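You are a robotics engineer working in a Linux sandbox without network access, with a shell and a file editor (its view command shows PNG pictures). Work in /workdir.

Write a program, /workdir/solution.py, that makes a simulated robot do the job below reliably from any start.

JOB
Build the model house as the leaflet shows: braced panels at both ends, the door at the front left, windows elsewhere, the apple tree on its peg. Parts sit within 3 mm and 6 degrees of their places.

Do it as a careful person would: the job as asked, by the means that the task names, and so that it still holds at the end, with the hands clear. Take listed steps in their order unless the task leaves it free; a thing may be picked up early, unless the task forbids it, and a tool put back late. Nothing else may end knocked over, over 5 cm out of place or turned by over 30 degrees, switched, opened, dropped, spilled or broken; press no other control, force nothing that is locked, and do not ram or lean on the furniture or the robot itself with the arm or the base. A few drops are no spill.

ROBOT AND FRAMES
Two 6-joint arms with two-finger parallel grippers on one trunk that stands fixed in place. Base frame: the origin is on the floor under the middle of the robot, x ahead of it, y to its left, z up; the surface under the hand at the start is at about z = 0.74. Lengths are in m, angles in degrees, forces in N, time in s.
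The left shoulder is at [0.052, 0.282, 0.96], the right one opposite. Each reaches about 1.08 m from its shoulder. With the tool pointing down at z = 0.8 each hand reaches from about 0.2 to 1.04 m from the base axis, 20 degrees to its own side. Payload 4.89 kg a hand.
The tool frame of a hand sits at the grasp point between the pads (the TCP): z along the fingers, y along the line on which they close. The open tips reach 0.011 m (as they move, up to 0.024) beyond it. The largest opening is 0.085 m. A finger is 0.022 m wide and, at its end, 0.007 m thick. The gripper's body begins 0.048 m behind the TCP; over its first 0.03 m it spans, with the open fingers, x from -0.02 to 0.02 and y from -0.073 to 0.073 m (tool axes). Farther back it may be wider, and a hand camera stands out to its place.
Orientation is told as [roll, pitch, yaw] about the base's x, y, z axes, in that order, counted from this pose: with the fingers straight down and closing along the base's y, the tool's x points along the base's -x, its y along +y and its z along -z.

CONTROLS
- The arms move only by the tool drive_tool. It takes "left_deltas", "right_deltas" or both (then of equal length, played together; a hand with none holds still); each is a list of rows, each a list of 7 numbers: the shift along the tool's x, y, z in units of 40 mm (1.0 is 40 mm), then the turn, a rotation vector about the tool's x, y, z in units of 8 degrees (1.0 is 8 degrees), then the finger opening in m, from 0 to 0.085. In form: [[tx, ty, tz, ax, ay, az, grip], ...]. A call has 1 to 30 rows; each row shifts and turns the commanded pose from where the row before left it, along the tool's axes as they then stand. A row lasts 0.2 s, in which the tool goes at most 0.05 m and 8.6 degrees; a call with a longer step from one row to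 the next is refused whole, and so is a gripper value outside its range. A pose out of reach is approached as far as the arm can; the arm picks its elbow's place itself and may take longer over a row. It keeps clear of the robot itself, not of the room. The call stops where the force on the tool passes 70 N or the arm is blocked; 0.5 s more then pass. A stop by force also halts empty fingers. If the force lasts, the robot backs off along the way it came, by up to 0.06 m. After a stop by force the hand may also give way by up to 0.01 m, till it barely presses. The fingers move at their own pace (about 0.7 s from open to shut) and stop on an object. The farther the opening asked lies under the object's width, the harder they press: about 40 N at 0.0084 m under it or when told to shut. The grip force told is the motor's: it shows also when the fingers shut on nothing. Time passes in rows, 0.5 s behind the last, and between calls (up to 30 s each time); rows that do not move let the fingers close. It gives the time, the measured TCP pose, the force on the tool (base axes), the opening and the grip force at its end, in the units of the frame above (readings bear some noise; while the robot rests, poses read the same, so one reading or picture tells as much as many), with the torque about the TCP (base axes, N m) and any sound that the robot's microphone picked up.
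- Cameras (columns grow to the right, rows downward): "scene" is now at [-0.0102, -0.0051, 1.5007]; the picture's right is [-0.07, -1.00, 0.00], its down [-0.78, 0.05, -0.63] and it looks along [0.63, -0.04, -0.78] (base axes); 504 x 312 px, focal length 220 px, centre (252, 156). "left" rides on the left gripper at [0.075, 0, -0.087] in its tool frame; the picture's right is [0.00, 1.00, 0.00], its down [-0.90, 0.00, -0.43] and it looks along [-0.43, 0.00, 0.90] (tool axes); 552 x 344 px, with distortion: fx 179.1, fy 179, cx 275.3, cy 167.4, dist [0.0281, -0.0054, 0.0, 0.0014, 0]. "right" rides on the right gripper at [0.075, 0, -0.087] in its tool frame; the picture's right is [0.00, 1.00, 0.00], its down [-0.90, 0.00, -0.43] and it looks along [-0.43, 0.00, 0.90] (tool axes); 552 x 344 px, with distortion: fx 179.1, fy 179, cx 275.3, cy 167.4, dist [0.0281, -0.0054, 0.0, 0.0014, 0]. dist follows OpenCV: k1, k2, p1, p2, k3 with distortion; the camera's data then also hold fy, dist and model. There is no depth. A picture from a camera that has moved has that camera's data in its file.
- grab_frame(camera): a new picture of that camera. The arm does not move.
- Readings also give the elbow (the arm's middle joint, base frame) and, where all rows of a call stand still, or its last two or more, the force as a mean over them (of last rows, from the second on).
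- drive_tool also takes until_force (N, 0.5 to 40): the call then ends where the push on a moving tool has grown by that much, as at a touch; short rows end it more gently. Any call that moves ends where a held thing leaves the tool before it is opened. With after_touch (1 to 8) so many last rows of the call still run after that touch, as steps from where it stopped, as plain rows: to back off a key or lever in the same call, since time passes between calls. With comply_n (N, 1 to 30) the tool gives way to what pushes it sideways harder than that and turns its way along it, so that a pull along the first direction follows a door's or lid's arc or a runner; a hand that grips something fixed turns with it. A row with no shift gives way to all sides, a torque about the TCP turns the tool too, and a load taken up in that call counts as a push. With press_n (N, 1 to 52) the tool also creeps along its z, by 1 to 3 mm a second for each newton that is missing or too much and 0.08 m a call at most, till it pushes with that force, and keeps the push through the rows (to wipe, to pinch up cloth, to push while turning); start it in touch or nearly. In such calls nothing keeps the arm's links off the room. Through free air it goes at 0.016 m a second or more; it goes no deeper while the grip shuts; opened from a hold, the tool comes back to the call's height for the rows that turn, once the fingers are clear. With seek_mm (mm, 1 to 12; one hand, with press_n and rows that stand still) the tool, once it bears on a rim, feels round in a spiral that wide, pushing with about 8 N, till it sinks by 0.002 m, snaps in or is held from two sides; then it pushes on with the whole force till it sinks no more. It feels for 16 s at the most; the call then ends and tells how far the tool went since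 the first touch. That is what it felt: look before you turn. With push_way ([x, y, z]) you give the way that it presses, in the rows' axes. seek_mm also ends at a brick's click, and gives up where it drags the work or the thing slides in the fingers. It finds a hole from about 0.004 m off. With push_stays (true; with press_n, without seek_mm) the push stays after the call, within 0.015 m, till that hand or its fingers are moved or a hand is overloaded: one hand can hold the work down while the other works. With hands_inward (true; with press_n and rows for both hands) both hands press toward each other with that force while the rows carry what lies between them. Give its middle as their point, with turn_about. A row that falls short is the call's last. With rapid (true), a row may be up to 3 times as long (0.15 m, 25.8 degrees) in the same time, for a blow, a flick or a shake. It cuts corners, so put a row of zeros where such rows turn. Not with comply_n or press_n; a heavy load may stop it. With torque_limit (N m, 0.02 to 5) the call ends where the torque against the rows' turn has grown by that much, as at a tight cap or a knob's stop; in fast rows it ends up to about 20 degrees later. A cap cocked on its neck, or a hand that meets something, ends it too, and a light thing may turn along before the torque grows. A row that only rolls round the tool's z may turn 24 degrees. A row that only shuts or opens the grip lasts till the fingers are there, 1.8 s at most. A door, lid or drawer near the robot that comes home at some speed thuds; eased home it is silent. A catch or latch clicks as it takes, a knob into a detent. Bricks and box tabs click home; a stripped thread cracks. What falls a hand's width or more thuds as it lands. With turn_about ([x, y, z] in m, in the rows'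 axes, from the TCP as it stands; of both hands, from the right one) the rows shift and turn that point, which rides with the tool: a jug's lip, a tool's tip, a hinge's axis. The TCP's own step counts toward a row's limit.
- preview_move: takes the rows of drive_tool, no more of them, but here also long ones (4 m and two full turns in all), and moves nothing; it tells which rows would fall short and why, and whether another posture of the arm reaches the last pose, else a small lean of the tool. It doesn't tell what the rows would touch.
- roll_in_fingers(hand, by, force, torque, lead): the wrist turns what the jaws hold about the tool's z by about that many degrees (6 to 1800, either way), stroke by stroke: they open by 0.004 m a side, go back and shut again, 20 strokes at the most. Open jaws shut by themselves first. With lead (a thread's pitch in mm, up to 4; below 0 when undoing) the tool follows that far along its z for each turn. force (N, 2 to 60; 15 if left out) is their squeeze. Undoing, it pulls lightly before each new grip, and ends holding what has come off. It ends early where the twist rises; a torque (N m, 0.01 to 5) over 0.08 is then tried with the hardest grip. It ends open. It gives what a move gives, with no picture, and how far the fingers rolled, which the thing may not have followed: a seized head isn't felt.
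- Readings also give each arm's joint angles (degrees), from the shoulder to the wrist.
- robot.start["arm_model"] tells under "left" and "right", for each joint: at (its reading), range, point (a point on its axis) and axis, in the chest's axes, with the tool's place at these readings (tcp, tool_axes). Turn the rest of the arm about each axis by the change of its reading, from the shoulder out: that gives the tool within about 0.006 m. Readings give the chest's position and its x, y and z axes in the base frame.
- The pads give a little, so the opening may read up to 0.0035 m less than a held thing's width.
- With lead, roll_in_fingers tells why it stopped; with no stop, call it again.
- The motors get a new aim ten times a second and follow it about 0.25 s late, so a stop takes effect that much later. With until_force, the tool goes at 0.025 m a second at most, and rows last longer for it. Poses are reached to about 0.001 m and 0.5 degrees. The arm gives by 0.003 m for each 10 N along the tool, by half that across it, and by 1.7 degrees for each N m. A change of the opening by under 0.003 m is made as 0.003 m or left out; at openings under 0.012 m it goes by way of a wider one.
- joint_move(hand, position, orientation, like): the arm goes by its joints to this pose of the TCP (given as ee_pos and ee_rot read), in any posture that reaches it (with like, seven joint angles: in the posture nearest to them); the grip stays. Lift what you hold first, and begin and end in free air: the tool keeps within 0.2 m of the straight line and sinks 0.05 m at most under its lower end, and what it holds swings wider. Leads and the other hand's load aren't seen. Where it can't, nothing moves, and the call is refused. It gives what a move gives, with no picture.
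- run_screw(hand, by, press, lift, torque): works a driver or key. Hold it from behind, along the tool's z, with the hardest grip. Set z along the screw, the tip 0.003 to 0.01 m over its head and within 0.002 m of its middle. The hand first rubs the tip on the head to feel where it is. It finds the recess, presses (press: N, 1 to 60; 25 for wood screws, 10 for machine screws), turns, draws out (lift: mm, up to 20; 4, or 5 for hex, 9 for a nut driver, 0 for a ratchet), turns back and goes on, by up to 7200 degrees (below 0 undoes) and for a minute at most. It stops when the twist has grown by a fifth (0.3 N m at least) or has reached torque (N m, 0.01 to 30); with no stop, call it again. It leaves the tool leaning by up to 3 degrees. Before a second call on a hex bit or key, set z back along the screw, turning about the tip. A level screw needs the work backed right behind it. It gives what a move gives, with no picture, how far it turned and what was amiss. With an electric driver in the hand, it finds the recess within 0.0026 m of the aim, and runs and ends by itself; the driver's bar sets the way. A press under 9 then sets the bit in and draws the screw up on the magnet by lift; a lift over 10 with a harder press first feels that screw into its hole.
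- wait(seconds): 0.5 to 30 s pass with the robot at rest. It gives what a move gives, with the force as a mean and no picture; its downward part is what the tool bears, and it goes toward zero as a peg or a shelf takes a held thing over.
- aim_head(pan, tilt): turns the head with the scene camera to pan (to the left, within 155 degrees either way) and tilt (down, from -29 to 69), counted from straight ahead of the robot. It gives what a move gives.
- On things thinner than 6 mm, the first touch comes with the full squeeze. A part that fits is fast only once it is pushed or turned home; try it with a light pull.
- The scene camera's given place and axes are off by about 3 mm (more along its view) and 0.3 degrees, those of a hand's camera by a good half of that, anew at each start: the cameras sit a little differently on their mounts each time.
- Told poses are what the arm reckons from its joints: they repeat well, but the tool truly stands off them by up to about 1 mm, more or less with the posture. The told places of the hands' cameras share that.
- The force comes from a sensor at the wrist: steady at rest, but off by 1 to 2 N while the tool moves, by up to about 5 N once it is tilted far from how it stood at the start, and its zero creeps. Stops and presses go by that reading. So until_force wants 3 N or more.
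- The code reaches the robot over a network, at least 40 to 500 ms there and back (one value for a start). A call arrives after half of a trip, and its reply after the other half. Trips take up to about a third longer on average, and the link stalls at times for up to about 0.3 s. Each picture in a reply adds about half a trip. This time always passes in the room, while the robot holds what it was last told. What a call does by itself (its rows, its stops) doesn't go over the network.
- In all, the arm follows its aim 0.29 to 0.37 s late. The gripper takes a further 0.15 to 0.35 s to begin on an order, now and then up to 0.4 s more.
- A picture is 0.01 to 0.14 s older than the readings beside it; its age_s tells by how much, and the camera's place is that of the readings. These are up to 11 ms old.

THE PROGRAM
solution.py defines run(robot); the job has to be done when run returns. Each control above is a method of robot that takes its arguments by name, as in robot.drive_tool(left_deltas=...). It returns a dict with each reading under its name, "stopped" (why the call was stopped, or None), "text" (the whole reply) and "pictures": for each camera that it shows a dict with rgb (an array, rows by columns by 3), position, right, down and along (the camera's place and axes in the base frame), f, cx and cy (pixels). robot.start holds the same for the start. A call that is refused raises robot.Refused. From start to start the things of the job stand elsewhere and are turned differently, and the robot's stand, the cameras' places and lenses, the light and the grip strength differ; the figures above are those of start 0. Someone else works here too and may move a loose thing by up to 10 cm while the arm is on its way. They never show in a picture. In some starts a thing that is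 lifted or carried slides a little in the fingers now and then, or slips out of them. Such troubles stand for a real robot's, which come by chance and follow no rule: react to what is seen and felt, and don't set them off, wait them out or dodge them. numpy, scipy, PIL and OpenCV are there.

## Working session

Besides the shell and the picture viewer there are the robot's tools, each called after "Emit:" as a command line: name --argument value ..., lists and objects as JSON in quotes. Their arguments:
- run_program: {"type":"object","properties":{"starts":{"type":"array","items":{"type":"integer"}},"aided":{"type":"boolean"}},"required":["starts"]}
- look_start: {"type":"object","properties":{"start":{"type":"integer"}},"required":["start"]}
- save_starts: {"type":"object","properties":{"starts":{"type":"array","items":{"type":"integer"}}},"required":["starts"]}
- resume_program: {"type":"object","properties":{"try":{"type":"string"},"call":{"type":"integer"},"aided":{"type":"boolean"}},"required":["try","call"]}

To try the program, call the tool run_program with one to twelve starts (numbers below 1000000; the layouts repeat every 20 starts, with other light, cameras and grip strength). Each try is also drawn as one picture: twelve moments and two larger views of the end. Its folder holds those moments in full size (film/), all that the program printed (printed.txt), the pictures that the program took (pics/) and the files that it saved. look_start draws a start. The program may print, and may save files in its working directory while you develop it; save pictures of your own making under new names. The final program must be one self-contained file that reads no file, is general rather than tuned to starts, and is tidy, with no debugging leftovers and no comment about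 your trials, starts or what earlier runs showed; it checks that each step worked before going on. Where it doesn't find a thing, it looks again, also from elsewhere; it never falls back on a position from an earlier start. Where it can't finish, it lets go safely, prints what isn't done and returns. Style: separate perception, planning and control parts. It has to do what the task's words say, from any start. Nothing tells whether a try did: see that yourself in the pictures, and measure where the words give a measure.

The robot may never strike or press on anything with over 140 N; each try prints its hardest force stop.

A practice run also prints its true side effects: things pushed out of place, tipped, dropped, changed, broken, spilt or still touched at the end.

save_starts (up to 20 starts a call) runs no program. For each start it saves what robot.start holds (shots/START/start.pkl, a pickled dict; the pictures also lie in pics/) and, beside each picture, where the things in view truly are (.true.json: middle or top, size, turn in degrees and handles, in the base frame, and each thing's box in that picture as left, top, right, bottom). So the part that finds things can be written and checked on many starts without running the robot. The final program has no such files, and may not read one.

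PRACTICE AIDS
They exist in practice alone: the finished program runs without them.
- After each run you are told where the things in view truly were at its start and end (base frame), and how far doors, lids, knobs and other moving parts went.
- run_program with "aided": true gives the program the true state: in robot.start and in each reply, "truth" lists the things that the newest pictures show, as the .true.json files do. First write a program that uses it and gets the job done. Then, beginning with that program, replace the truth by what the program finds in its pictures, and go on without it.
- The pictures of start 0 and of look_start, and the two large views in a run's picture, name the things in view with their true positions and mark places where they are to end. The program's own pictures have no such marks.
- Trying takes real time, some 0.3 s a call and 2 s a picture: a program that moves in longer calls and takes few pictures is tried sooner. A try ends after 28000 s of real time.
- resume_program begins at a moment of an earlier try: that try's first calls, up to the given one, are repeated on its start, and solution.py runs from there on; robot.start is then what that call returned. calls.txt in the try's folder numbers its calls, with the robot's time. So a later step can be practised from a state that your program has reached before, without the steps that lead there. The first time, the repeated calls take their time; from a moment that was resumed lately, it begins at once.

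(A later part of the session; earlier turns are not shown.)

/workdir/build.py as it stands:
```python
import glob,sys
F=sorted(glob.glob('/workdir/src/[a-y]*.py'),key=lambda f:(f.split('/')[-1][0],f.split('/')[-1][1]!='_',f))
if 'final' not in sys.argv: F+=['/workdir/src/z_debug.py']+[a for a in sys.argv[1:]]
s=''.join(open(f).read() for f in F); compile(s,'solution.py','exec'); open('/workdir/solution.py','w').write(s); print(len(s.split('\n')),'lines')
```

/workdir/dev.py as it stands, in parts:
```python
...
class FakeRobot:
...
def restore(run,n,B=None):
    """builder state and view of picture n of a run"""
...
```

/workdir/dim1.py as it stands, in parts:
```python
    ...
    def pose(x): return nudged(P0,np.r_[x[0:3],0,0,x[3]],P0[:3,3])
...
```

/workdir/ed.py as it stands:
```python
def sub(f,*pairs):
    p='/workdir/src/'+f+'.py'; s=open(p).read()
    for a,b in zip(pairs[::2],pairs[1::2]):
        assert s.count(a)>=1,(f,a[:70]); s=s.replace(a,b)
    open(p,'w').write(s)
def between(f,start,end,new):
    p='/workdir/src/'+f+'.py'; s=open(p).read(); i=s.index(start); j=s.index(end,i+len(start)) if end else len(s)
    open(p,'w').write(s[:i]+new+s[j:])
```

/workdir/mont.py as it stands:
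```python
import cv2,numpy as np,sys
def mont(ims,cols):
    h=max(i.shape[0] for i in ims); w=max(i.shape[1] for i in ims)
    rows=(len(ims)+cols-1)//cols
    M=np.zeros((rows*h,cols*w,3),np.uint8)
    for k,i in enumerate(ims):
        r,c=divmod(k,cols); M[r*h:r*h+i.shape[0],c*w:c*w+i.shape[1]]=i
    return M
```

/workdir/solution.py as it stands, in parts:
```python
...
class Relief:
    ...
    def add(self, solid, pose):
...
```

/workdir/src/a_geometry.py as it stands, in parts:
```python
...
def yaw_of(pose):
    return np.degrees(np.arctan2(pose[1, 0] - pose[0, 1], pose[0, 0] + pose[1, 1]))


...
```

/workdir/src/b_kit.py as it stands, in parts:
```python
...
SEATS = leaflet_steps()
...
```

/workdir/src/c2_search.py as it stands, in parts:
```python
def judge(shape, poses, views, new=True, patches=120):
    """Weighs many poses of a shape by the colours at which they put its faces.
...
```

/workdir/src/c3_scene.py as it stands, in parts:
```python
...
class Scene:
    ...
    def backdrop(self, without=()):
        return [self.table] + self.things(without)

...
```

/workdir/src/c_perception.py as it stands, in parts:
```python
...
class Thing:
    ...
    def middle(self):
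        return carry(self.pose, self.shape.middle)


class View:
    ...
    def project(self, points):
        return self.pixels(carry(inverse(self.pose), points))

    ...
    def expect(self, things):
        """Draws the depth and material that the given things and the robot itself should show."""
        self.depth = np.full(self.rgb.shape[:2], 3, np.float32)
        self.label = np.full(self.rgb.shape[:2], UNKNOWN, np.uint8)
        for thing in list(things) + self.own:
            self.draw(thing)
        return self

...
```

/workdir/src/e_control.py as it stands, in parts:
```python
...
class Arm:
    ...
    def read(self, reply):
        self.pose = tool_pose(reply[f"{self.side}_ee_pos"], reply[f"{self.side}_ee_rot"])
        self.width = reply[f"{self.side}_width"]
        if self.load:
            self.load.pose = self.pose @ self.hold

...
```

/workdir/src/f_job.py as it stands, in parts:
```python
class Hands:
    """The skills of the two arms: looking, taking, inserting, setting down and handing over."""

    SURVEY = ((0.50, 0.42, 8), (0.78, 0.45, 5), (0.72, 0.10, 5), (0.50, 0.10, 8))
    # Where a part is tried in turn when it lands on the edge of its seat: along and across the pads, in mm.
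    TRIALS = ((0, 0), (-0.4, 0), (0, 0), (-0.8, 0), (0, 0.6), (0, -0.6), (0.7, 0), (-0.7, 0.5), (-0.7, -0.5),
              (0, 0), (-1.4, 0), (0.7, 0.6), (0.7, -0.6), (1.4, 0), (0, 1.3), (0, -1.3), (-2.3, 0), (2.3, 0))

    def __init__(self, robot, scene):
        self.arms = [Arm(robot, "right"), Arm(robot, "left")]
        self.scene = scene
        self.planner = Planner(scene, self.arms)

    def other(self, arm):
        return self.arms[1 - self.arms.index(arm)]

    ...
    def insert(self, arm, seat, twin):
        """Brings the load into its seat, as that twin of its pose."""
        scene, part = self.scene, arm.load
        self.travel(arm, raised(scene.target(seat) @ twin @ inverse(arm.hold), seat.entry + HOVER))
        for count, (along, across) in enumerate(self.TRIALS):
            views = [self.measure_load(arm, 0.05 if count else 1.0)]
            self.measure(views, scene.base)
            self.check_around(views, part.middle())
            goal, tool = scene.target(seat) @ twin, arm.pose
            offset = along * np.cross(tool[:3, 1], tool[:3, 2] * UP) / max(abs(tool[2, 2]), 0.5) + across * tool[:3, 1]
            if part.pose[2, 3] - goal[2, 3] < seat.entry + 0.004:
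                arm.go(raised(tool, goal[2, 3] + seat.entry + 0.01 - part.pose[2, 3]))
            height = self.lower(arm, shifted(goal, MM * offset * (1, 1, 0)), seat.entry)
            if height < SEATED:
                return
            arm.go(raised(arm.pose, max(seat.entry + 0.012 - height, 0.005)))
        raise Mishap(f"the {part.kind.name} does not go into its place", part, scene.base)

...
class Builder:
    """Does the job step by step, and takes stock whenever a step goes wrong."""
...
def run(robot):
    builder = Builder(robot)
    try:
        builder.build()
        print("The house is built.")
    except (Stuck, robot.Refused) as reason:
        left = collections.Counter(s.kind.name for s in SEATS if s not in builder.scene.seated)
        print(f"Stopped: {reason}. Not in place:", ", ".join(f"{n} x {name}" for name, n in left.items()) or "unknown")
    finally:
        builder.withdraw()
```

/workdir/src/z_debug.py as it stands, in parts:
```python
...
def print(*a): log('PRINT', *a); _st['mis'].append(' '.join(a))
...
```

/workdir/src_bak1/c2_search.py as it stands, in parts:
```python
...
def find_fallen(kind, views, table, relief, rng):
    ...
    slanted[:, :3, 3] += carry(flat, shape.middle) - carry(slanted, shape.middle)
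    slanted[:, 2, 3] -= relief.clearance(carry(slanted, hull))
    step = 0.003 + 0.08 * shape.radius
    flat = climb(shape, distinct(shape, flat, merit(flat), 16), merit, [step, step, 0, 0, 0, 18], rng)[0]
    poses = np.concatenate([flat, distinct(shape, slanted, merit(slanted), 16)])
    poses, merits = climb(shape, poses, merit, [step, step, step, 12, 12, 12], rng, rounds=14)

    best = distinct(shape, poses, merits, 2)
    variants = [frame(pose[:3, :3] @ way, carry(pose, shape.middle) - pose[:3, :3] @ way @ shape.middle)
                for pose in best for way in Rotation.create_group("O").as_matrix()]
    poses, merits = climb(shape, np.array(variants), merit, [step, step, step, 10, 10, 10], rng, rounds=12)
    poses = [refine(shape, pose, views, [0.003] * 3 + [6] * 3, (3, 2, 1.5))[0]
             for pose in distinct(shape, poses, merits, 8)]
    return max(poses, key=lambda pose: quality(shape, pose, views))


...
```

```bash
cd /workdir; grep -n "locate apple\|locate loft" runs/020_start2[23]/log.txt | cut -c1-170; awk '$1>535 && $1<700' runs/020_start22/log.txt | cut -c1-170 | head -30; echo; awk '$1>670 && $1<790' runs/020_start23/log.txt | cut -c1-170 | head
```

```text
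runs/020_start22/log.txt:5:  44.8 locate loft floor True p8 (426.1 325.4 740.0 y-138.0 t0.0) [3.84 4.63] e0.65 TRUE [-1.1 -1.4 -0.4] y-0 t0 5s
runs/020_start22/log.txt:15:  44.8 locate apple tree True p8 (683.0 -119.5 740.0 y115.5 t0.0) [3.57 5.95] e0.63  5s
runs/020_start22/log.txt:125: 580.3 locate apple tree True p79 (809.7 -159.0 757.2 y-49.0 t85.5) [2.73 3.2 ] e0.75  8s
runs/020_start22/log.txt:126: 615.3 locate apple tree True p83 (809.4 -159.4 757.2 y-154.2 t85.0) [2.83 3.36] e0.74  7s
runs/020_start23/log.txt:5:  40.2 locate loft floor True p8 (460.1 205.3 740.0 y-87.3 t0.0) [4.76 5.74] e0.81 TRUE [-0.1  2.7 -0.4] y0 t0 5s
runs/020_start23/log.txt:15:  40.2 locate apple tree True p8 (671.8 -124.6 740.0 y174.3 t0.0) [4.03 6.43] e0.83  5s
runs/020_start23/log.txt:190: 715.0 locate loft floor True p105 (534.1 246.9 739.6 y91.4 t0.3) [5.03 5.69] e0.88 TRUE [-0.1  1.1 -0. ] y1 t0 8s
runs/020_start23/log.txt:191: 749.1 locate loft floor True p109 (534.0 247.0 739.9 y91.4 t0.2) [5.51 6.13] e0.92 TRUE [ 0.   1.  -0.3] y1 t0 7s
 539.5   lower d[0.3 0.5 -0.0|0.2 -0.1 0.0] F [-0.4, 0.7, 1.0] [-0.05, -0.02, 0.02]
 542.3   follow base True p72 d[0.2 -0.1 0.0|0.0 0.0 -0.0] [0.83 0.94] e0.94 TRUE [-1.1 -0.6  0. ] y-0 t0
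 542.3   follow braced panel True p72 d[-0.7 0.6 0.0|0.0 0.0 0.2] [0.18 0.21] e0.92 TRUE [-0.6 -0.9  0.4] y0 t0
 542.3 DO install 8 window panel right g[ 0.  0. 55.] w12 lean 0>0  p72 real 516
 548.9   follow base True p73 d[-0.3 0.2 0.0|0.0 0.0 -0.0] [0.63 0.8 ] e0.94 TRUE [-1.4 -0.3  0. ] y-0 t0
 548.9   follow post True p73 d[-0.2 0.3 0.0|0.0 0.0 0.8] [0.52 0.58] e0.76 TRUE [-1.  -0.   0.5] y-1 t0
 548.9   follow post True p73 d[0.2 0.2 0.0|0.0 0.0 -0.1] [0.34 0.38] e0.92 TRUE [-1.4  0.6  0.5] y-1 t0
 558.8   follow rack True p75 d[0.3 0.1 0.0|0.0 0.0 0.1] [1.62 1.72] e0.92 
 558.8   follow window panel True p75 d[-0.2 -0.2 0.0|0.0 0.0 -0.1] [0.61 0.99] e0.91 TRUE [-0.2  0.7  0.4] y-0 t0
 558.8 PRINT Looking again: the apple tree has been moved.
 580.3   follow base True p79 d[0.8 0.5 0.0|0.0 0.0 0.0] [1.19 1.41] e0.88 TRUE [-0.5 -0.   0. ] y-0 t0
 580.3   follow rack True p79 d[0.0 0.3 0.0|0.0 0.0 -0.0] [3.55 3.75] e0.88 
 580.3   follow apple tree False p79 d[0.0 0.0 0.0|0.0 0.0 0.0] [-3.6   3.69] e0.06 
 580.3 locate apple tree True p79 (809.7 -159.0 757.2 y-49.0 t85.5) [2.73 3.2 ] e0.75  8s
 615.3 locate apple tree True p83 (809.4 -159.4 757.2 y-154.2 t85.0) [2.83 3.36] e0.74  7s
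 615.3   follow base True p83 d[0.7 0.7 0.0|0.0 0.0 -0.0] [0.66 0.76] e0.77 TRUE [0.3 0.5 0. ] y-0 t0
 615.3   follow rack True p83 d[0.3 -0.3 0.0|0.0 0.0 -0.0] [3.14 3.31] e0.95 
 615.3 DO shift (650.0 -40.0 740.0 y150.0 t0.0) apple tree right g[-15.   9.  62.] w41 lean 27>60  p83 real 578
 634.1   follow apple tree True p85 d[-0.5 0.1 0.5|-0.5 0.3 0.3] [1.41 1.83] e0.68 
 645.2   held p86 [ 0.34 -0.51 -0.2 ] [ 0.56 -1.05  0.02] w0.0415 [0.65 0.85] e0.66 
 652.2   follow apple tree True p87 d[-0.5 0.3 0.0|0.0 0.0 0.0] [0.58 0.9 ] e0.75 
 652.2 DO install 8 window panel right g[ 0.  0. 61.] w12 lean 0>0  p87 real 603
 658.5   follow base True p88 d[-1.7 -1.2 0.0|0.0 0.0 0.0] [0.64 0.84] e0.90 TRUE [-1.6 -0.3  0. ] y-0 t0
 658.5   follow post True p88 d[-0.2 -0.1 0.0|0.0 0.0 0.2] [0.52 0.58] e0.80 TRUE [-1.4 -0.1  0.5] y-1 t0
 658.5   follow post True p88 d[0.0 -0.2 0.0|0.0 0.0 0.1] [0.33 0.38] e0.94 TRUE [-1.3  0.6  0.5] y-1 t0
 668.1   follow rack True p90 d[-0.3 0.1 0.0|0.0 0.0 0.0] [1.62 1.72] e0.91 
 668.1   follow window panel True p90 d[0.1 0.0 0.0|0.0 0.0 0.6] [0.6  0.99] e0.88 TRUE [-0.3  0.8  0.4] y-1 t0
 678.2   held p91 [-0.31 -0.79 -0.37] [ 0.12 -0.09 -0.04] w0.0120 [0.19 0.28] e0.86 TRUE [-1.2  1.   0.1] y-0 t0
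 678.2   follow base True p91 d[0.1 0.2 0.0|0.0 0.0 0.0] [0.6  0.79] e0.93 TRUE [-1.5 -0.1  0. ] y-0 t0
 686.0   lower d[0.4 0.1 0.3|0.1 -0.2 -0.0] F [-0.2, 0.4, 1.1] [-0.03, -0.02, 0.03]

 680.0   follow base True p99 d[-0.4 0.0 0.0|0.0 0.0 -0.5] [0.78 0.86] e0.98 TRUE [0.3 0.  0. ] y0 t0
 680.0   follow post True p99 d[0.1 0.2 0.0|0.0 0.0 -0.4] [0.3  0.43] e0.81 TRUE [0.1 1.2 0.5] y-0 t0
 680.0   follow post True p99 d[-1.0 -0.2 0.0|0.0 0.0 -0.5] [0.32 0.41] e0.73 TRUE [0.4 0.8 0.5] y-0 t0
 680.0   follow post True p99 d[0.1 -0.1 0.0|0.0 0.0 0.0] [0.25 0.29] e0.77 TRUE [0.1 0.7 0.5] y-0 t0
 680.0   follow post True p99 d[-0.4 0.0 0.0|0.0 0.0 -0.2] [0.32 0.44] e0.74 TRUE [-0.3  0.3  0.5] y-0 t0
 680.0   follow post True p99 d[-0.1 -0.1 0.0|0.0 0.0 0.7] [0.36 0.44] e0.72 TRUE [-0.   0.   0.5] y-0 t0
 680.0   follow post True p99 d[0.2 -0.1 0.0|0.0 0.0 -0.3] [0.25 0.29] e0.75 TRUE [-0.2  0.6  0.5] y0 t0
 689.7   follow loft floor False p101 d[0.0 0.0 0.0|0.0 0.0 0.0] [-1.23  2.39] e0.11 TRUE [73.9 42.7 -0.4] y-1 t0
 689.7 PRINT Looking again: the loft floor is not where it should be.
 715.0   follow base True p105 d[0.5 1.7 0.0|0.0 0.0 0.2] [1.13 1.27] e0.78 TRUE [1.1 1.7 0. ] y0 t0
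```

```bash
cd /workdir; cat > t_22.py <<'E'
exec(open('/workdir/dev.py').read())
B=Builder(FakeRobot(2)); s=B.scene
for n in range(9,77):
    v=restore('020_start22',n,B); t=s.parts[-1]; v.expect(s.backdrop())
    e,si=judge(t.shape,t.pose,[v],new=False,patches=600)
    a=v.state['arms'][v.arm]
    if si>0.15 or np.linalg.norm(a[0][:2,3]-t.pose[:2,3])<.13: print(n,'%.2f/%.2f'%(e,si),a[0][:3,3]*1000,'%.0f'%yaw_of(a[0]),a[4],[ (x['centre'],x.get('tilt')) for x in v.state['truth'] if 'tree' in x['name']])
E
python t_22.py | tail -42; grep "DO " runs/020_start22/log.txt | head -9 | cut -c1-110
```

```text
10 0.71/0.95 [408.1  17.1 874. ] 178 None []
13 0.42/0.48 [450.9  87.7 953.1] -139 None []
14 0.78/0.96 [368.7  90.7 953.5] -48 None []
15 0.74/0.96 [365.3   7.3 953. ] 43 None []
20 0.64/0.97 [360.3  82.6 952.6] -37 None []
21 0.62/0.95 [372.3  -0.8 953.5] 53 None []
23 0.55/0.65 [ 705.  -209.3  928.6] -121 None []
24 0.71/0.84 [ 639.1 -226.5  929.3] -30 None []
25 0.68/0.95 [ 658.2 -292.1  928.7] 62 None []
26 0.75/0.92 [ 722.6 -274.9  929.5] 149 None []
28 0.71/0.94 [ 437.7 -155.   871.3] 107 None []
36 0.16/0.22 [417.3   5.4 868. ] -12 None []
37 0.52/0.58 [642.4 -23.  870.7] -21 None []
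38 0.66/0.75 [642.3 -22.1 867.2] 51 None []
41 0.26/0.34 [417.9   5.6 885.3] 132 None []
44 0.34/0.44 [ 509.3 -224.7  867.4] -30 None []
48 0.41/0.47 [ 484.6 -266.9  871.3] -150 None []
51 0.25/0.31 [507.   64.1 885.8] -102 None []
54 0.47/0.70 [ 749.8 -384.9  867.1] 0 None []
60 0.69/0.90 [ 658.1 -484.1  867.1] 25 None []
63 0.78/0.89 [500.5  27.9 907.9] 168 None []
64 0.68/0.78 [ 731.6 -208.6  857. ] 98 None []
65 -0.01/0.01 [ 733.2 -209.   853.9] -1 None []
66 0.79/0.90 [499.5  27.  909. ] -102 6 []
67 0.64/0.74 [499.6  27.5 877.8] -102 None []
69 0.76/0.91 [ 679.2 -298.8  857.6] 45 None []
73 0.05/0.16 [454.6  -1.8 908.9] -102 None []
74 -0.79/0.79 [ 682.6 -208.4  858.2] -65 None []
75 -0.55/0.56 [ 682.3 -207.3  853.1] 179 None []
76 -0.69/0.75 [ 689.3 -102.9  953.3] -109 None []
 203.1 DO install 0 post right g[ 0.  0. 60.] w22 lean 0>0  p26 real 213
 266.1 DO install 1 post right g[ 0.  0. 60.] w22 lean 0>0  p35 real 274
 308.4 DO install 2 post right g[ 0.  0. 60.] w22 lean 0>0  p41 real 313
 343.2 DO install 3 post right g[ 0.  0. 60.] w22 lean 0>0  p46 real 342
 379.6 DO install 4 post right g[ 0.  0. 60.] w22 lean 0>0  p51 real 372
 425.4 DO install 5 post right g[ 0.  0. 60.] w22 lean 0>0  p57 real 420
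 465.6 DO install 6 braced panel right g[ 0.  0. 55.] w12 lean 0>0  p62 real 455
 503.4 DO install 7 braced panel right g[ 0.  0. 55.] w12 lean 0>0  p67 real 485
 542.3 DO install 8 window panel right g[ 0.  0. 55.] w12 lean 0>0  p72 real 516
```

```bash
cd /workdir; cat > t_22b.py <<'E'
exec(open('/workdir/dev.py').read())
B=Builder(FakeRobot(2)); s=B.scene
ims=[]
for n in range(67,76):
    v=restore('020_start22',n,B); t=s.parts[-1]; v.expect(s.backdrop([t]))
    im=np.ascontiguousarray(v.rgb.astype(np.uint8)[:,:,::-1]); 
    for p,c in ((t.middle(),(0,0,255)),(np.array([.8,-.15,.76]),(255,0,255))):
        q=v.project(p); cv2.circle(im,tuple(q.astype(int)),14,c,1)
    a=v.state['arms'][v.arm]; cv2.putText(im,'%d %s %.0f'%(n,(a[0][:3,3]*1000).astype(int),yaw_of(a[0])),(5,15),0,.5,(0,255,255),1); ims.append(im)
cv2.imwrite('v/a.png',np.vstack([np.hstack(ims[i:i+3]) for i in (0,3,6)]))
E
python t_22b.py; awk '$1>500 && $1<560' runs/020_start22/log.txt | cut -c1-120 | grep -v follow
```

```text
 500.4   lower d[-0.1 0.1 1.9|-0.0 -0.1 0.1] F [-0.7, 0.9, 1.5] [-0.1, -0.06, 0.03]
 503.4 DO install 7 braced panel right g[ 0.  0. 55.] w12 lean 0>0  p67 real 485
 531.6   held p71 [-0.51  0.13 -0.06] [-0.04 -0.13 -0.13] w0.0120 [0.27 0.27] e0.81 TRUE [-0.5  0.3  0.2] y0 t0
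 539.5   lower d[0.3 0.5 -0.0|0.2 -0.1 0.0] F [-0.4, 0.7, 1.0] [-0.05, -0.02, 0.02]
 542.3 DO install 8 window panel right g[ 0.  0. 55.] w12 lean 0>0  p72 real 516
 558.8 PRINT Looking again: the apple tree has been moved.
```

View /workdir/v/a.png

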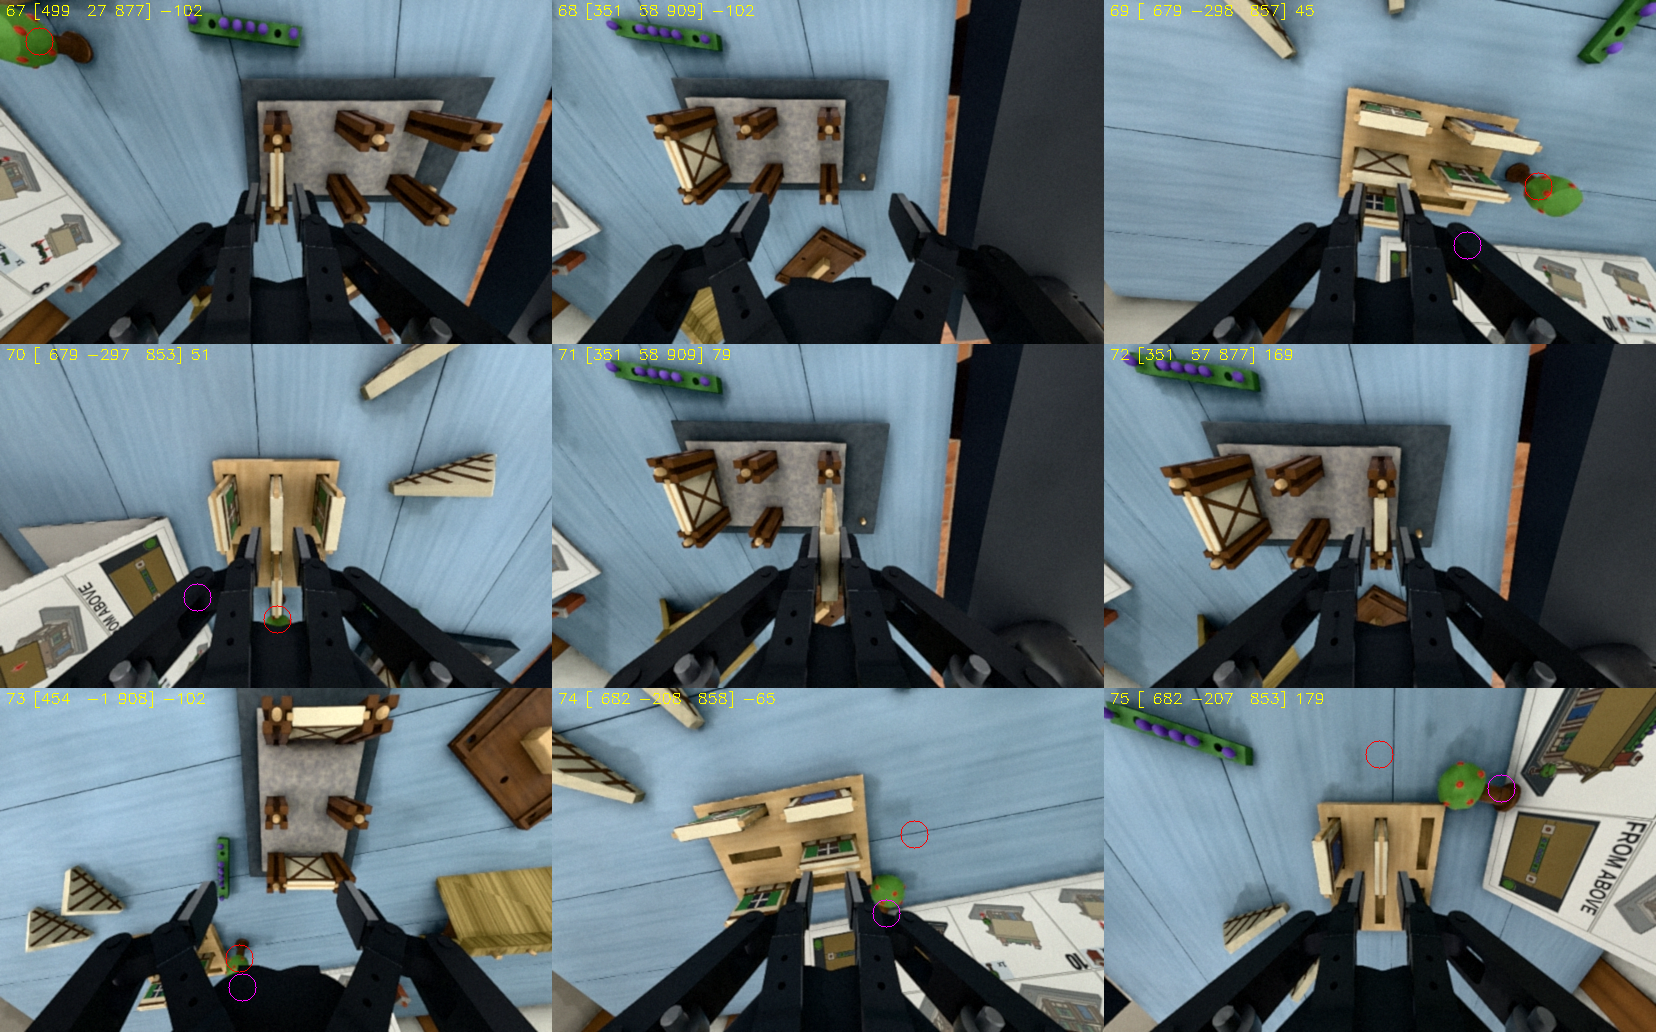

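```bash
cd /workdir; python - <<'E'
from ed import *
sub('f_job','''    # Where a part is tried in turn when it lands on the edge of its seat: along and across the pads, in mm.
    TRIALS = ((0, 0), (-0.4, 0), (0, 0), (-0.8, 0), (0, 0.6), (0, -0.6), (0.7, 0), (-0.7, 0.5), (-0.7, -0.5),
              (0, 0), (-1.4, 0), (0.7, 0.6), (0.7, -0.6), (1.4, 0), (0, 1.3), (0, -1.3), (-2.3, 0), (2.3, 0))
''','''    # Where a part is lowered in turn while it lands on the edge of its seat: along and across the pads, in mm.
    PROBES = ((0, 0), (-0.4, 0), (0, 0), (-0.8, 0), (0, 0.6), (0, -0.6), (0.7, 0), (-0.7, 0.5), (-0.7, -0.5),
              (0, 0), (-1.4, 0), (0.7, 0.6), (0.7, -0.6), (1.4, 0), (0, 1.3), (0, -1.3), (-2.3, 0), (2.3, 0))
''','self.TRIALS','self.PROBES',
'''        left = collections.Counter(s.kind.name for s in SEATS if s not in builder.scene.seated)
        print(f"Stopped: {reason}. Not in place:", ", ".join(f"{n} x {name}" for name, n in left.items()) or "unknown")
''','''        print(f"Stopped: {reason}.")
        for name, count in collections.Counter(s.kind.name for s in SEATS if s not in builder.scene.seated).items():
            print(f"Not in place: {count} x {name}.")
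''')
sub('c2_search','trials','variants')
E
sed -n 28,400p src/a_geometry.py; cat src/d_kinematics.py
```

```text
def unit(v):
    return v / np.maximum(np.linalg.norm(v, axis=-1, keepdims=True), 1e-12)


def wrap(angle, period=360.0):
    return (angle + period / 2) % period - period / 2


def frame(rotation=np.eye(3), position=(0, 0, 0)):
    pose = np.eye(4)
    pose[:3, :3] = rotation
    pose[:3, 3] = position
    return pose


def turn(axis, angle):
    """Rotation matrix of so many degrees about a unit axis."""
    return cv2.Rodrigues(np.radians(angle) * np.asarray(axis, float))[0]


def turns(vectors):
    """Rotation matrices of many rotation vectors."""
    return Rotation.from_rotvec(vectors, degrees=True).as_matrix()


def frames(rotations, positions):
    poses = np.tile(np.eye(4), (len(rotations), 1, 1))
    poses[:, :3, :3], poses[:, :3, 3] = rotations, positions
    return poses


def upright(x=0.0, y=0.0, z=0.0, yaw=0.0):
    return frame(turn(UP, yaw), (x, y, z))


def inverse(pose):
    return frame(pose[:3, :3].T, -pose[:3, :3].T @ pose[:3, 3])


def carry(pose, points):
    """Points moved by a pose, or by each of many poses."""
    points = np.asarray(points)
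    shift = pose[..., :3, 3] if points.ndim == 1 else pose[..., None, :3, 3]
    return points @ np.swapaxes(pose[..., :3, :3], -1, -2) + shift


def shifted(pose, offset):
    return frame(pose[:3, :3], pose[:3, 3] + offset)


def raised(pose, height):
    return shifted(pose, UP * height)


def nudged(pose, step, pivot):
    """The pose shifted by step[:3] and turned by the rotation vector step[3:] about a point."""
    rotation = turn(step[3:], 1.0)
    return frame(rotation @ pose[:3, :3], pivot + rotation @ (pose[:3, 3] - pivot) + step[:3])


def turn_vector(rotation):
    return np.degrees(Rotation.from_matrix(rotation).as_rotvec())


def turn_between(a, b):
    """Angle from one pose's orientation to another's."""
    cosine = (np.sum(a[:3, :3] * b[:3, :3]) - 1) / 2
    return np.degrees(np.arccos(np.clip(cosine, -1, 1)))


def swing(a, b):
    """The shortest rotation that brings direction a onto direction b."""
    axis = np.cross(a, b)
    if np.linalg.norm(axis) < 1e-9:
        axis = np.cross(a, np.eye(3)[np.argmin(np.abs(a))])
    return turn(unit(axis), np.degrees(np.arccos(np.clip(a @ b, -1, 1))))


def blend(a, b, share):
    rotation = turn(turn_vector(b[:3, :3] @ a[:3, :3].T), share)
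    return frame(rotation @ a[:3, :3], a[:3, 3] + share * (b[:3, 3] - a[:3, 3]))


def yaw_of(pose):
    return np.degrees(np.arctan2(pose[1, 0] - pose[0, 1], pose[0, 0] + pose[1, 1]))


def tilt_of(pose):
    return np.degrees(np.arccos(np.clip(pose[2, 2], -1, 1)))


class Solid:
    """A convex body of one material: the hull of some points, given in millimetres."""

    def __init__(self, points, material):
        points = np.asarray(points, float) * MM
        hull = ConvexHull(points)
        planes = []
        for plane in hull.equations:
            if not any(np.abs(plane - other).max() < 1e-6 for other in planes):
                planes.append(plane)
        planes = np.array(planes)
        self.points = points[hull.vertices]
        self.normals, self.offsets = planes[:, :3], -planes[:, 3]
        self.material = material
        self.touch = np.abs(self.points @ self.normals.T - self.offsets) < 1e-7

    def gap(self, points):
        """Distance of points from the body, never overrated; negative inside."""
        return (points @ self.normals.T - self.offsets).max(-1)

    def hit(self, origin, rays, shrink=0.0):
        """Where rays from one origin enter the body, in ray lengths; inf where they miss."""
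        room = (self.offsets - shrink - self.normals @ origin).astype(rays.dtype)
        slope = np.tensordot(self.normals.astype(rays.dtype), rays, (1, -1))
        room = room.reshape((-1,) + (1,) * (slope.ndim - 1))
        with np.errstate(divide="ignore", invalid="ignore"):
            way = room / slope
        enter = np.where(slope < 0, way, -np.inf).max(0)
        leave = np.where(slope >= 0, way, np.inf).min(0)
        return np.where((enter < leave) & (enter > 0), enter, np.inf)

    def centroid(self):
        inner = self.points.mean(0)
        corners = self.points[ConvexHull(self.points).simplices] - inner
        return inner + np.average(corners.sum(1) / 4, axis=0, weights=np.abs(np.linalg.det(corners)))

    def edges(self):
        """Both ends and both face normals of each edge."""
        shared = self.touch.T.astype(int) @ self.touch
        for i, j in zip(*np.nonzero(np.triu(shared, 1) >= 2)):
            ends = self.points[self.touch[:, i] & self.touch[:, j]]
            yield ends[0], ends[-1], self.normals[i], self.normals[j]

    def skin(self, spacing):
        """Points spread over the faces, with their normals and the area each stands for."""
        points, normals, areas = [], [], []
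        for normal, on_face in zip(self.normals, self.touch.T):
            corners = self.points[on_face]
            u = unit(min(corners[1:] - corners[0], key=np.linalg.norm))
            axes = np.array([u, np.cross(normal, u)])
            flat = (corners - corners[0]) @ axes.T
            low, high = flat.min(0), flat.max(0)
            counts = np.maximum(1, np.round((high - low) / spacing)).astype(int)
            lines = [a + (np.arange(n) + 0.5) / n * (b - a) for a, b, n in zip(low, high, counts)]
            grid = corners[0] + np.array(list(itertools.product(*lines))) @ axes
            grid = grid[self.gap(grid) < 1e-7]
            grid = grid if len(grid) else corners.mean(0, keepdims=True)
            points.append(grid)
            normals.append(np.tile(normal, (len(grid), 1)))
            areas.append(np.full(len(grid), ConvexHull(flat).volume / len(grid)))
        return np.vstack(points), np.vstack(normals), np.concatenate(areas)


def box(x, y, z, material):
    """A box; each extent is a (low, high) pair, or a size that is centred on zero."""
    spans = [s if np.ndim(s) else (-s / 2, s / 2) for s in (x, y, z)]
    return Solid(list(itertools.product(*spans)), material)


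def around(middle, size):
    return middle - size / 2, middle + size / 2


def prism(x, outline, material):
    """An outline in y and z, drawn out along x."""
    return Solid([(u, v, w) for u in x for v, w in outline], material)


def lathe(profile, material, at=(0, 0), sides=14):
    """A turned body around a vertical axis, from (radius, height) pairs."""
    angles = np.arange(sides) * 2 * np.pi / sides
    return Solid([(at[0] + r * np.cos(a), at[1] + r * np.sin(a), z)
                  for r, z in profile for a in angles], material)


def ball(middle, radius, material, rings=6, sides=12):
    angles = (np.arange(rings) + 0.5) * np.pi / rings
    profile = [(radius * np.sin(a), middle[2] + radius * np.cos(a)) for a in angles]
    return lathe(profile, material, middle[:2], sides)


def slotted(size, z, columns, rows, slot, material):
    """The boxes that make up a plate with a grid of rectangular holes."""
    def between(length, middles, width):
        cuts = [-length / 2] + [end for m in middles for end in around(m, width)] + [length / 2]
        return list(zip(cuts[::2], cuts[1::2]))

    boxes = [box(size[0], y, z, material) for y in between(size[1], rows, slot[1])]
    return boxes + [box(x, around(y, slot[1]), z, material)
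                    for y in rows for x in between(size[0], columns, slot[0])]


class Shape:
    """A rigid thing made of convex solids; paints are regions that recolour its surface."""

    def __init__(self, solids, paints=(), spacing=0.004):
        self.solids, self.paints, self.spacing = list(solids), list(paints), spacing
        self.corners = np.vstack([s.points for s in self.solids])
        self.low, self.high = self.corners.min(0), self.corners.max(0)
        self.middle = (self.low + self.high) / 2
        self.radius = np.linalg.norm(self.corners - self.middle, axis=1).max()

    def gap(self, points):
        return np.min([s.gap(points) for s in self.solids], axis=0)

    def painted(self, points, materials):
        for paint in self.paints:
            materials = np.where(paint.gap(points) < 0, paint.material, materials)
        return materials

    def hit(self, origin, rays, shrink=0.0):
        """Way to the first hit of each ray, and the material there."""
        ways = np.array([s.hit(origin, rays, shrink) for s in self.solids])
        way = ways.min(0)
        materials = np.array([s.material for s in self.solids])[ways.argmin(0)]
        points = origin + rays * np.where(np.isfinite(way), way, 0)[..., None]
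        return way, self.painted(points, materials)

    def outline(self):
        """Points on the outer edges: places, directions and the normals of both faces."""
        rows = []
        for solid in self.solids:
            for a, b, one, two in solid.edges():
                length = np.linalg.norm(b - a)
                count = max(1, round(length / (0.5 * self.spacing)), min(4, int(length / MM)))
                shares = (np.arange(count) + 0.5) / count
                rows += [(a + s * (b - a), (b - a) / length, one, two) for s in shares]
        points, along, one, two = np.array(rows).transpose(1, 0, 2)
        cosine = np.sum(one * two, 1, keepdims=True)
        probes = (one + two, unit(two - cosine * one) - 0.2 * one, unit(one - cosine * two) - 0.2 * two)
        free = np.all([self.gap(points + 0.2 * MM * p) > 0 for p in probes], axis=0)
        return points[free], along[free], one[free], two[free]

    def skin(self):
        """Points on the open faces, in shuffled order: places, normals, areas and materials."""
        skins = [s.skin(self.spacing) for s in self.solids]
        points, normals, areas = (np.concatenate(column) for column in zip(*skins))
        materials = np.concatenate([np.full(len(k[0]), s.material) for s, k in zip(self.solids, skins)])
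        free = np.all([self.gap(points + d * MM * normals) > 0 for d in (0.2, 3, 8, 17, 26)], axis=0)
        order = np.random.default_rng(0).permutation(np.flatnonzero(free))
        return points[order], normals[order], areas[order], self.painted(points, materials)[order]

    def cloud(self):
        """Points on all corners, edges and faces, for collision tests."""
        points = np.vstack([self.corners, self.outline[0], self.skin[0]])
        return points[np.unique(np.rint(points / (0.75 * self.spacing)), axis=0, return_index=True)[1]]

    def balance(self):
        """The centre of mass."""
        volumes = [ConvexHull(s.points).volume for s in self.solids]
        return np.average([s.centroid() for s in self.solids], axis=0, weights=volumes)

    def rests(self):
        """The poses in which it can lie on the plane z = 0, the upright one first."""
        hull = Solid(self.corners / MM, None)
        poses = [np.eye(4)]
        for normal, offset in zip(hull.normals, hull.offsets):
            below = self.balance + normal * (offset - normal @ self.balance)
            if normal[2] > -0.999 and hull.gap(below) < 1e-6:
                poses.append(frame(swing(normal, -UP), UP * offset))
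        return np.array(poses)


class Relief:
    """A map of the highest surface above each point of the table, to the millimetre."""

    ORIGIN, SIZE = np.array([0.0, -1.0]), np.array([1400, 2000])

    def __init__(self, things, level):
        self.heights = np.full(self.SIZE, level, np.float32)
        for thing in things:
            for solid in thing.shape.solids:
                self.add(solid, thing.pose)

    def add(self, solid, pose):
        cells = (carry(pose, solid.points)[:, :2] - self.ORIGIN) / MM
        low = np.clip(cells.min(0), 0, self.SIZE).astype(int)
        high = np.clip(cells.max(0) + 2, 0, self.SIZE).astype(int)
        x, y = (np.float32(o + MM * np.arange(a, b)) for o, a, b in zip(self.ORIGIN, low, high))
        top, bottom = np.inf, -np.inf
        for normal, offset in zip(solid.normals @ pose[:3, :3].T, solid.offsets):
            nx, ny, nz, room = np.float32([*normal, offset + normal @ pose[:3, 3]])
            level = (room - nx * x[:, None] - ny * y) / (nz if abs(nz) > 1e-4 else np.copysign(1e-4, nz))
            top, bottom = (top, np.maximum(bottom, level)) if np.signbit(nz) else (np.minimum(top, level), bottom)
        window = self.heights[low[0]:high[0], low[1]:high[1]]
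        np.maximum(window, np.where(top >= bottom, top, 0), out=window)

    def widened(self, margin):
        """The same map with everything on it broader by a margin."""
        size = 2 * round(margin / MM) + 1
        wider = copy.copy(self)
        wider.heights = cv2.dilate(self.heights, np.ones((size, size), np.uint8))
        return wider

    def level(self, points):
        cells = np.clip(np.rint((points[..., :2] - self.ORIGIN) / MM).astype(int), 0, self.SIZE - 1)
        return self.heights[cells[..., 0], cells[..., 1]]

    def clearance(self, points):
        """How far a set of points, or each of many sets, could sink before it touches."""
        return (points[..., 2] - self.level(points)).min(-1)


# =============================================================================
# Planning
# =============================================================================

TOOL_DOWN = np.diag([-1.0, 1.0, -1.0])


def tool_pose(position, angles):
    """The tool's pose from its position and its roll, pitch and yaw."""
    return frame(Rotation.from_euler("xyz", angles, degrees=True).as_matrix() @ TOOL_DOWN, position)


def lean_of(tool):
    """Angle between the fingers and straight down, for one pose or many."""
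    return np.degrees(np.arccos(np.clip(-tool[..., 2, 2], -1, 1)))


class Linkage:
    """An arm's geometry, for finding its elbow-up posture at a pose of the tool."""

    def __init__(self, model, chest):
        points, side = np.array(model["point"]) + chest, np.array(model["axis"][1])
        fingers = np.array(model["tool_axes"][2])
        tcp = np.array(model["tcp"]) + chest
        flat = points - np.outer((points - points[0]) @ side, side)
        self.foot = points[0]
        self.offsets = (points[[1, 4, 5]] - points[0]) @ side
        self.upper, self.fore = np.linalg.norm(flat[3] - flat[1]), np.linalg.norm(flat[4] - flat[3])
        self.hand = (tcp - points[5]) @ fingers
        self.neck = np.linalg.norm(tcp - self.hand * fingers - points[5])

    def posture(self, tool):
        """The last joint's angle and the places of the joints; None if the pose is out of reach."""
        wrist = tool[:3, 3] - self.hand * tool[:3, 2]
        x, y, _ = wrist - self.foot
        if np.hypot(x, y) < 0.2:
            return None
        heading = np.arctan2(y, x) - np.arcsin(self.offsets[2] / np.hypot(x, y))
        ahead = np.array([np.cos(heading), np.sin(heading), 0])
        side = np.cross(UP, ahead)
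        neck = np.cross(tool[:3, 2], side)
        if np.linalg.norm(neck) < 0.35:
            return None
        knuckle = wrist - self.neck * unit(neck)
        out, rise = (knuckle - self.foot) @ ahead, (knuckle - self.foot) @ UP
        span = np.hypot(out, rise)
        if not 0.2 < span < self.upper + self.fore - 0.005:
            return None
        slope = np.arctan2(rise, out) + np.arccos(
            (self.upper ** 2 + span ** 2 - self.fore ** 2) / (2 * self.upper * span))
        elbow = self.foot + self.upper * (np.cos(slope) * ahead + np.sin(slope) * UP)
        upper_side, fore_side, wrist_side = self.offsets[:, None] * side
        joints = [self.foot + upper_side, elbow + upper_side, elbow + fore_side,
                  knuckle - wrist_side + fore_side, knuckle, wrist, wrist + 0.1 * tool[:3, 2]]
        return np.degrees(np.arctan2(-side @ tool[:3, 0], side @ tool[:3, 1])), np.array(joints)
```

```bash
cd /workdir; python build.py final; python -m pyflakes solution.py 2>&1 | head; awk 'length>120' solution.py | wc -l; grep -n "open(\|pickle\|truth\|import os\|imwrite\|hook" solution.py | head; grep -n "#" solution.py | grep -v "# ====" ; python - <<'E'
import ast,re
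src=open('/workdir/solution.py').read(); t=ast.parse(src)
names=set()
for n in ast.walk(t):
    if isinstance(n,(ast.FunctionDef,ast.ClassDef)): names.add(n.name)
    if isinstance(n,ast.Name) and isinstance(n.ctx,ast.Store): names.add(n.id)
    if isinstance(n,ast.Attribute) and isinstance(n.ctx,ast.Store): names.add(n.attr)
    if isinstance(n,ast.alias): names.add(n.asname or n.name)
print('used once:',[x for x in names if len(re.findall(r'\b'+re.escape(x)+r'\b',src))<2])
E
cp solution.py v/final1.py; md5sum solution.py
```

```text
2276 lines
python3.13: No module named pyflakes
0
21:# Geometry
338:# The kit and the robot's hand
525:# Tones of each material: share, mean and spread of brightness and two hues (see colour_features).
561:# Perception
1332:# Planning
1746:# Control
1864:    # Where a part is lowered in turn while it lands on the edge of its seat: along and across the pads, in mm.
used once: ['run', 'project']
56703440501fa75d5d2008cb33a54b61  solution.py
```

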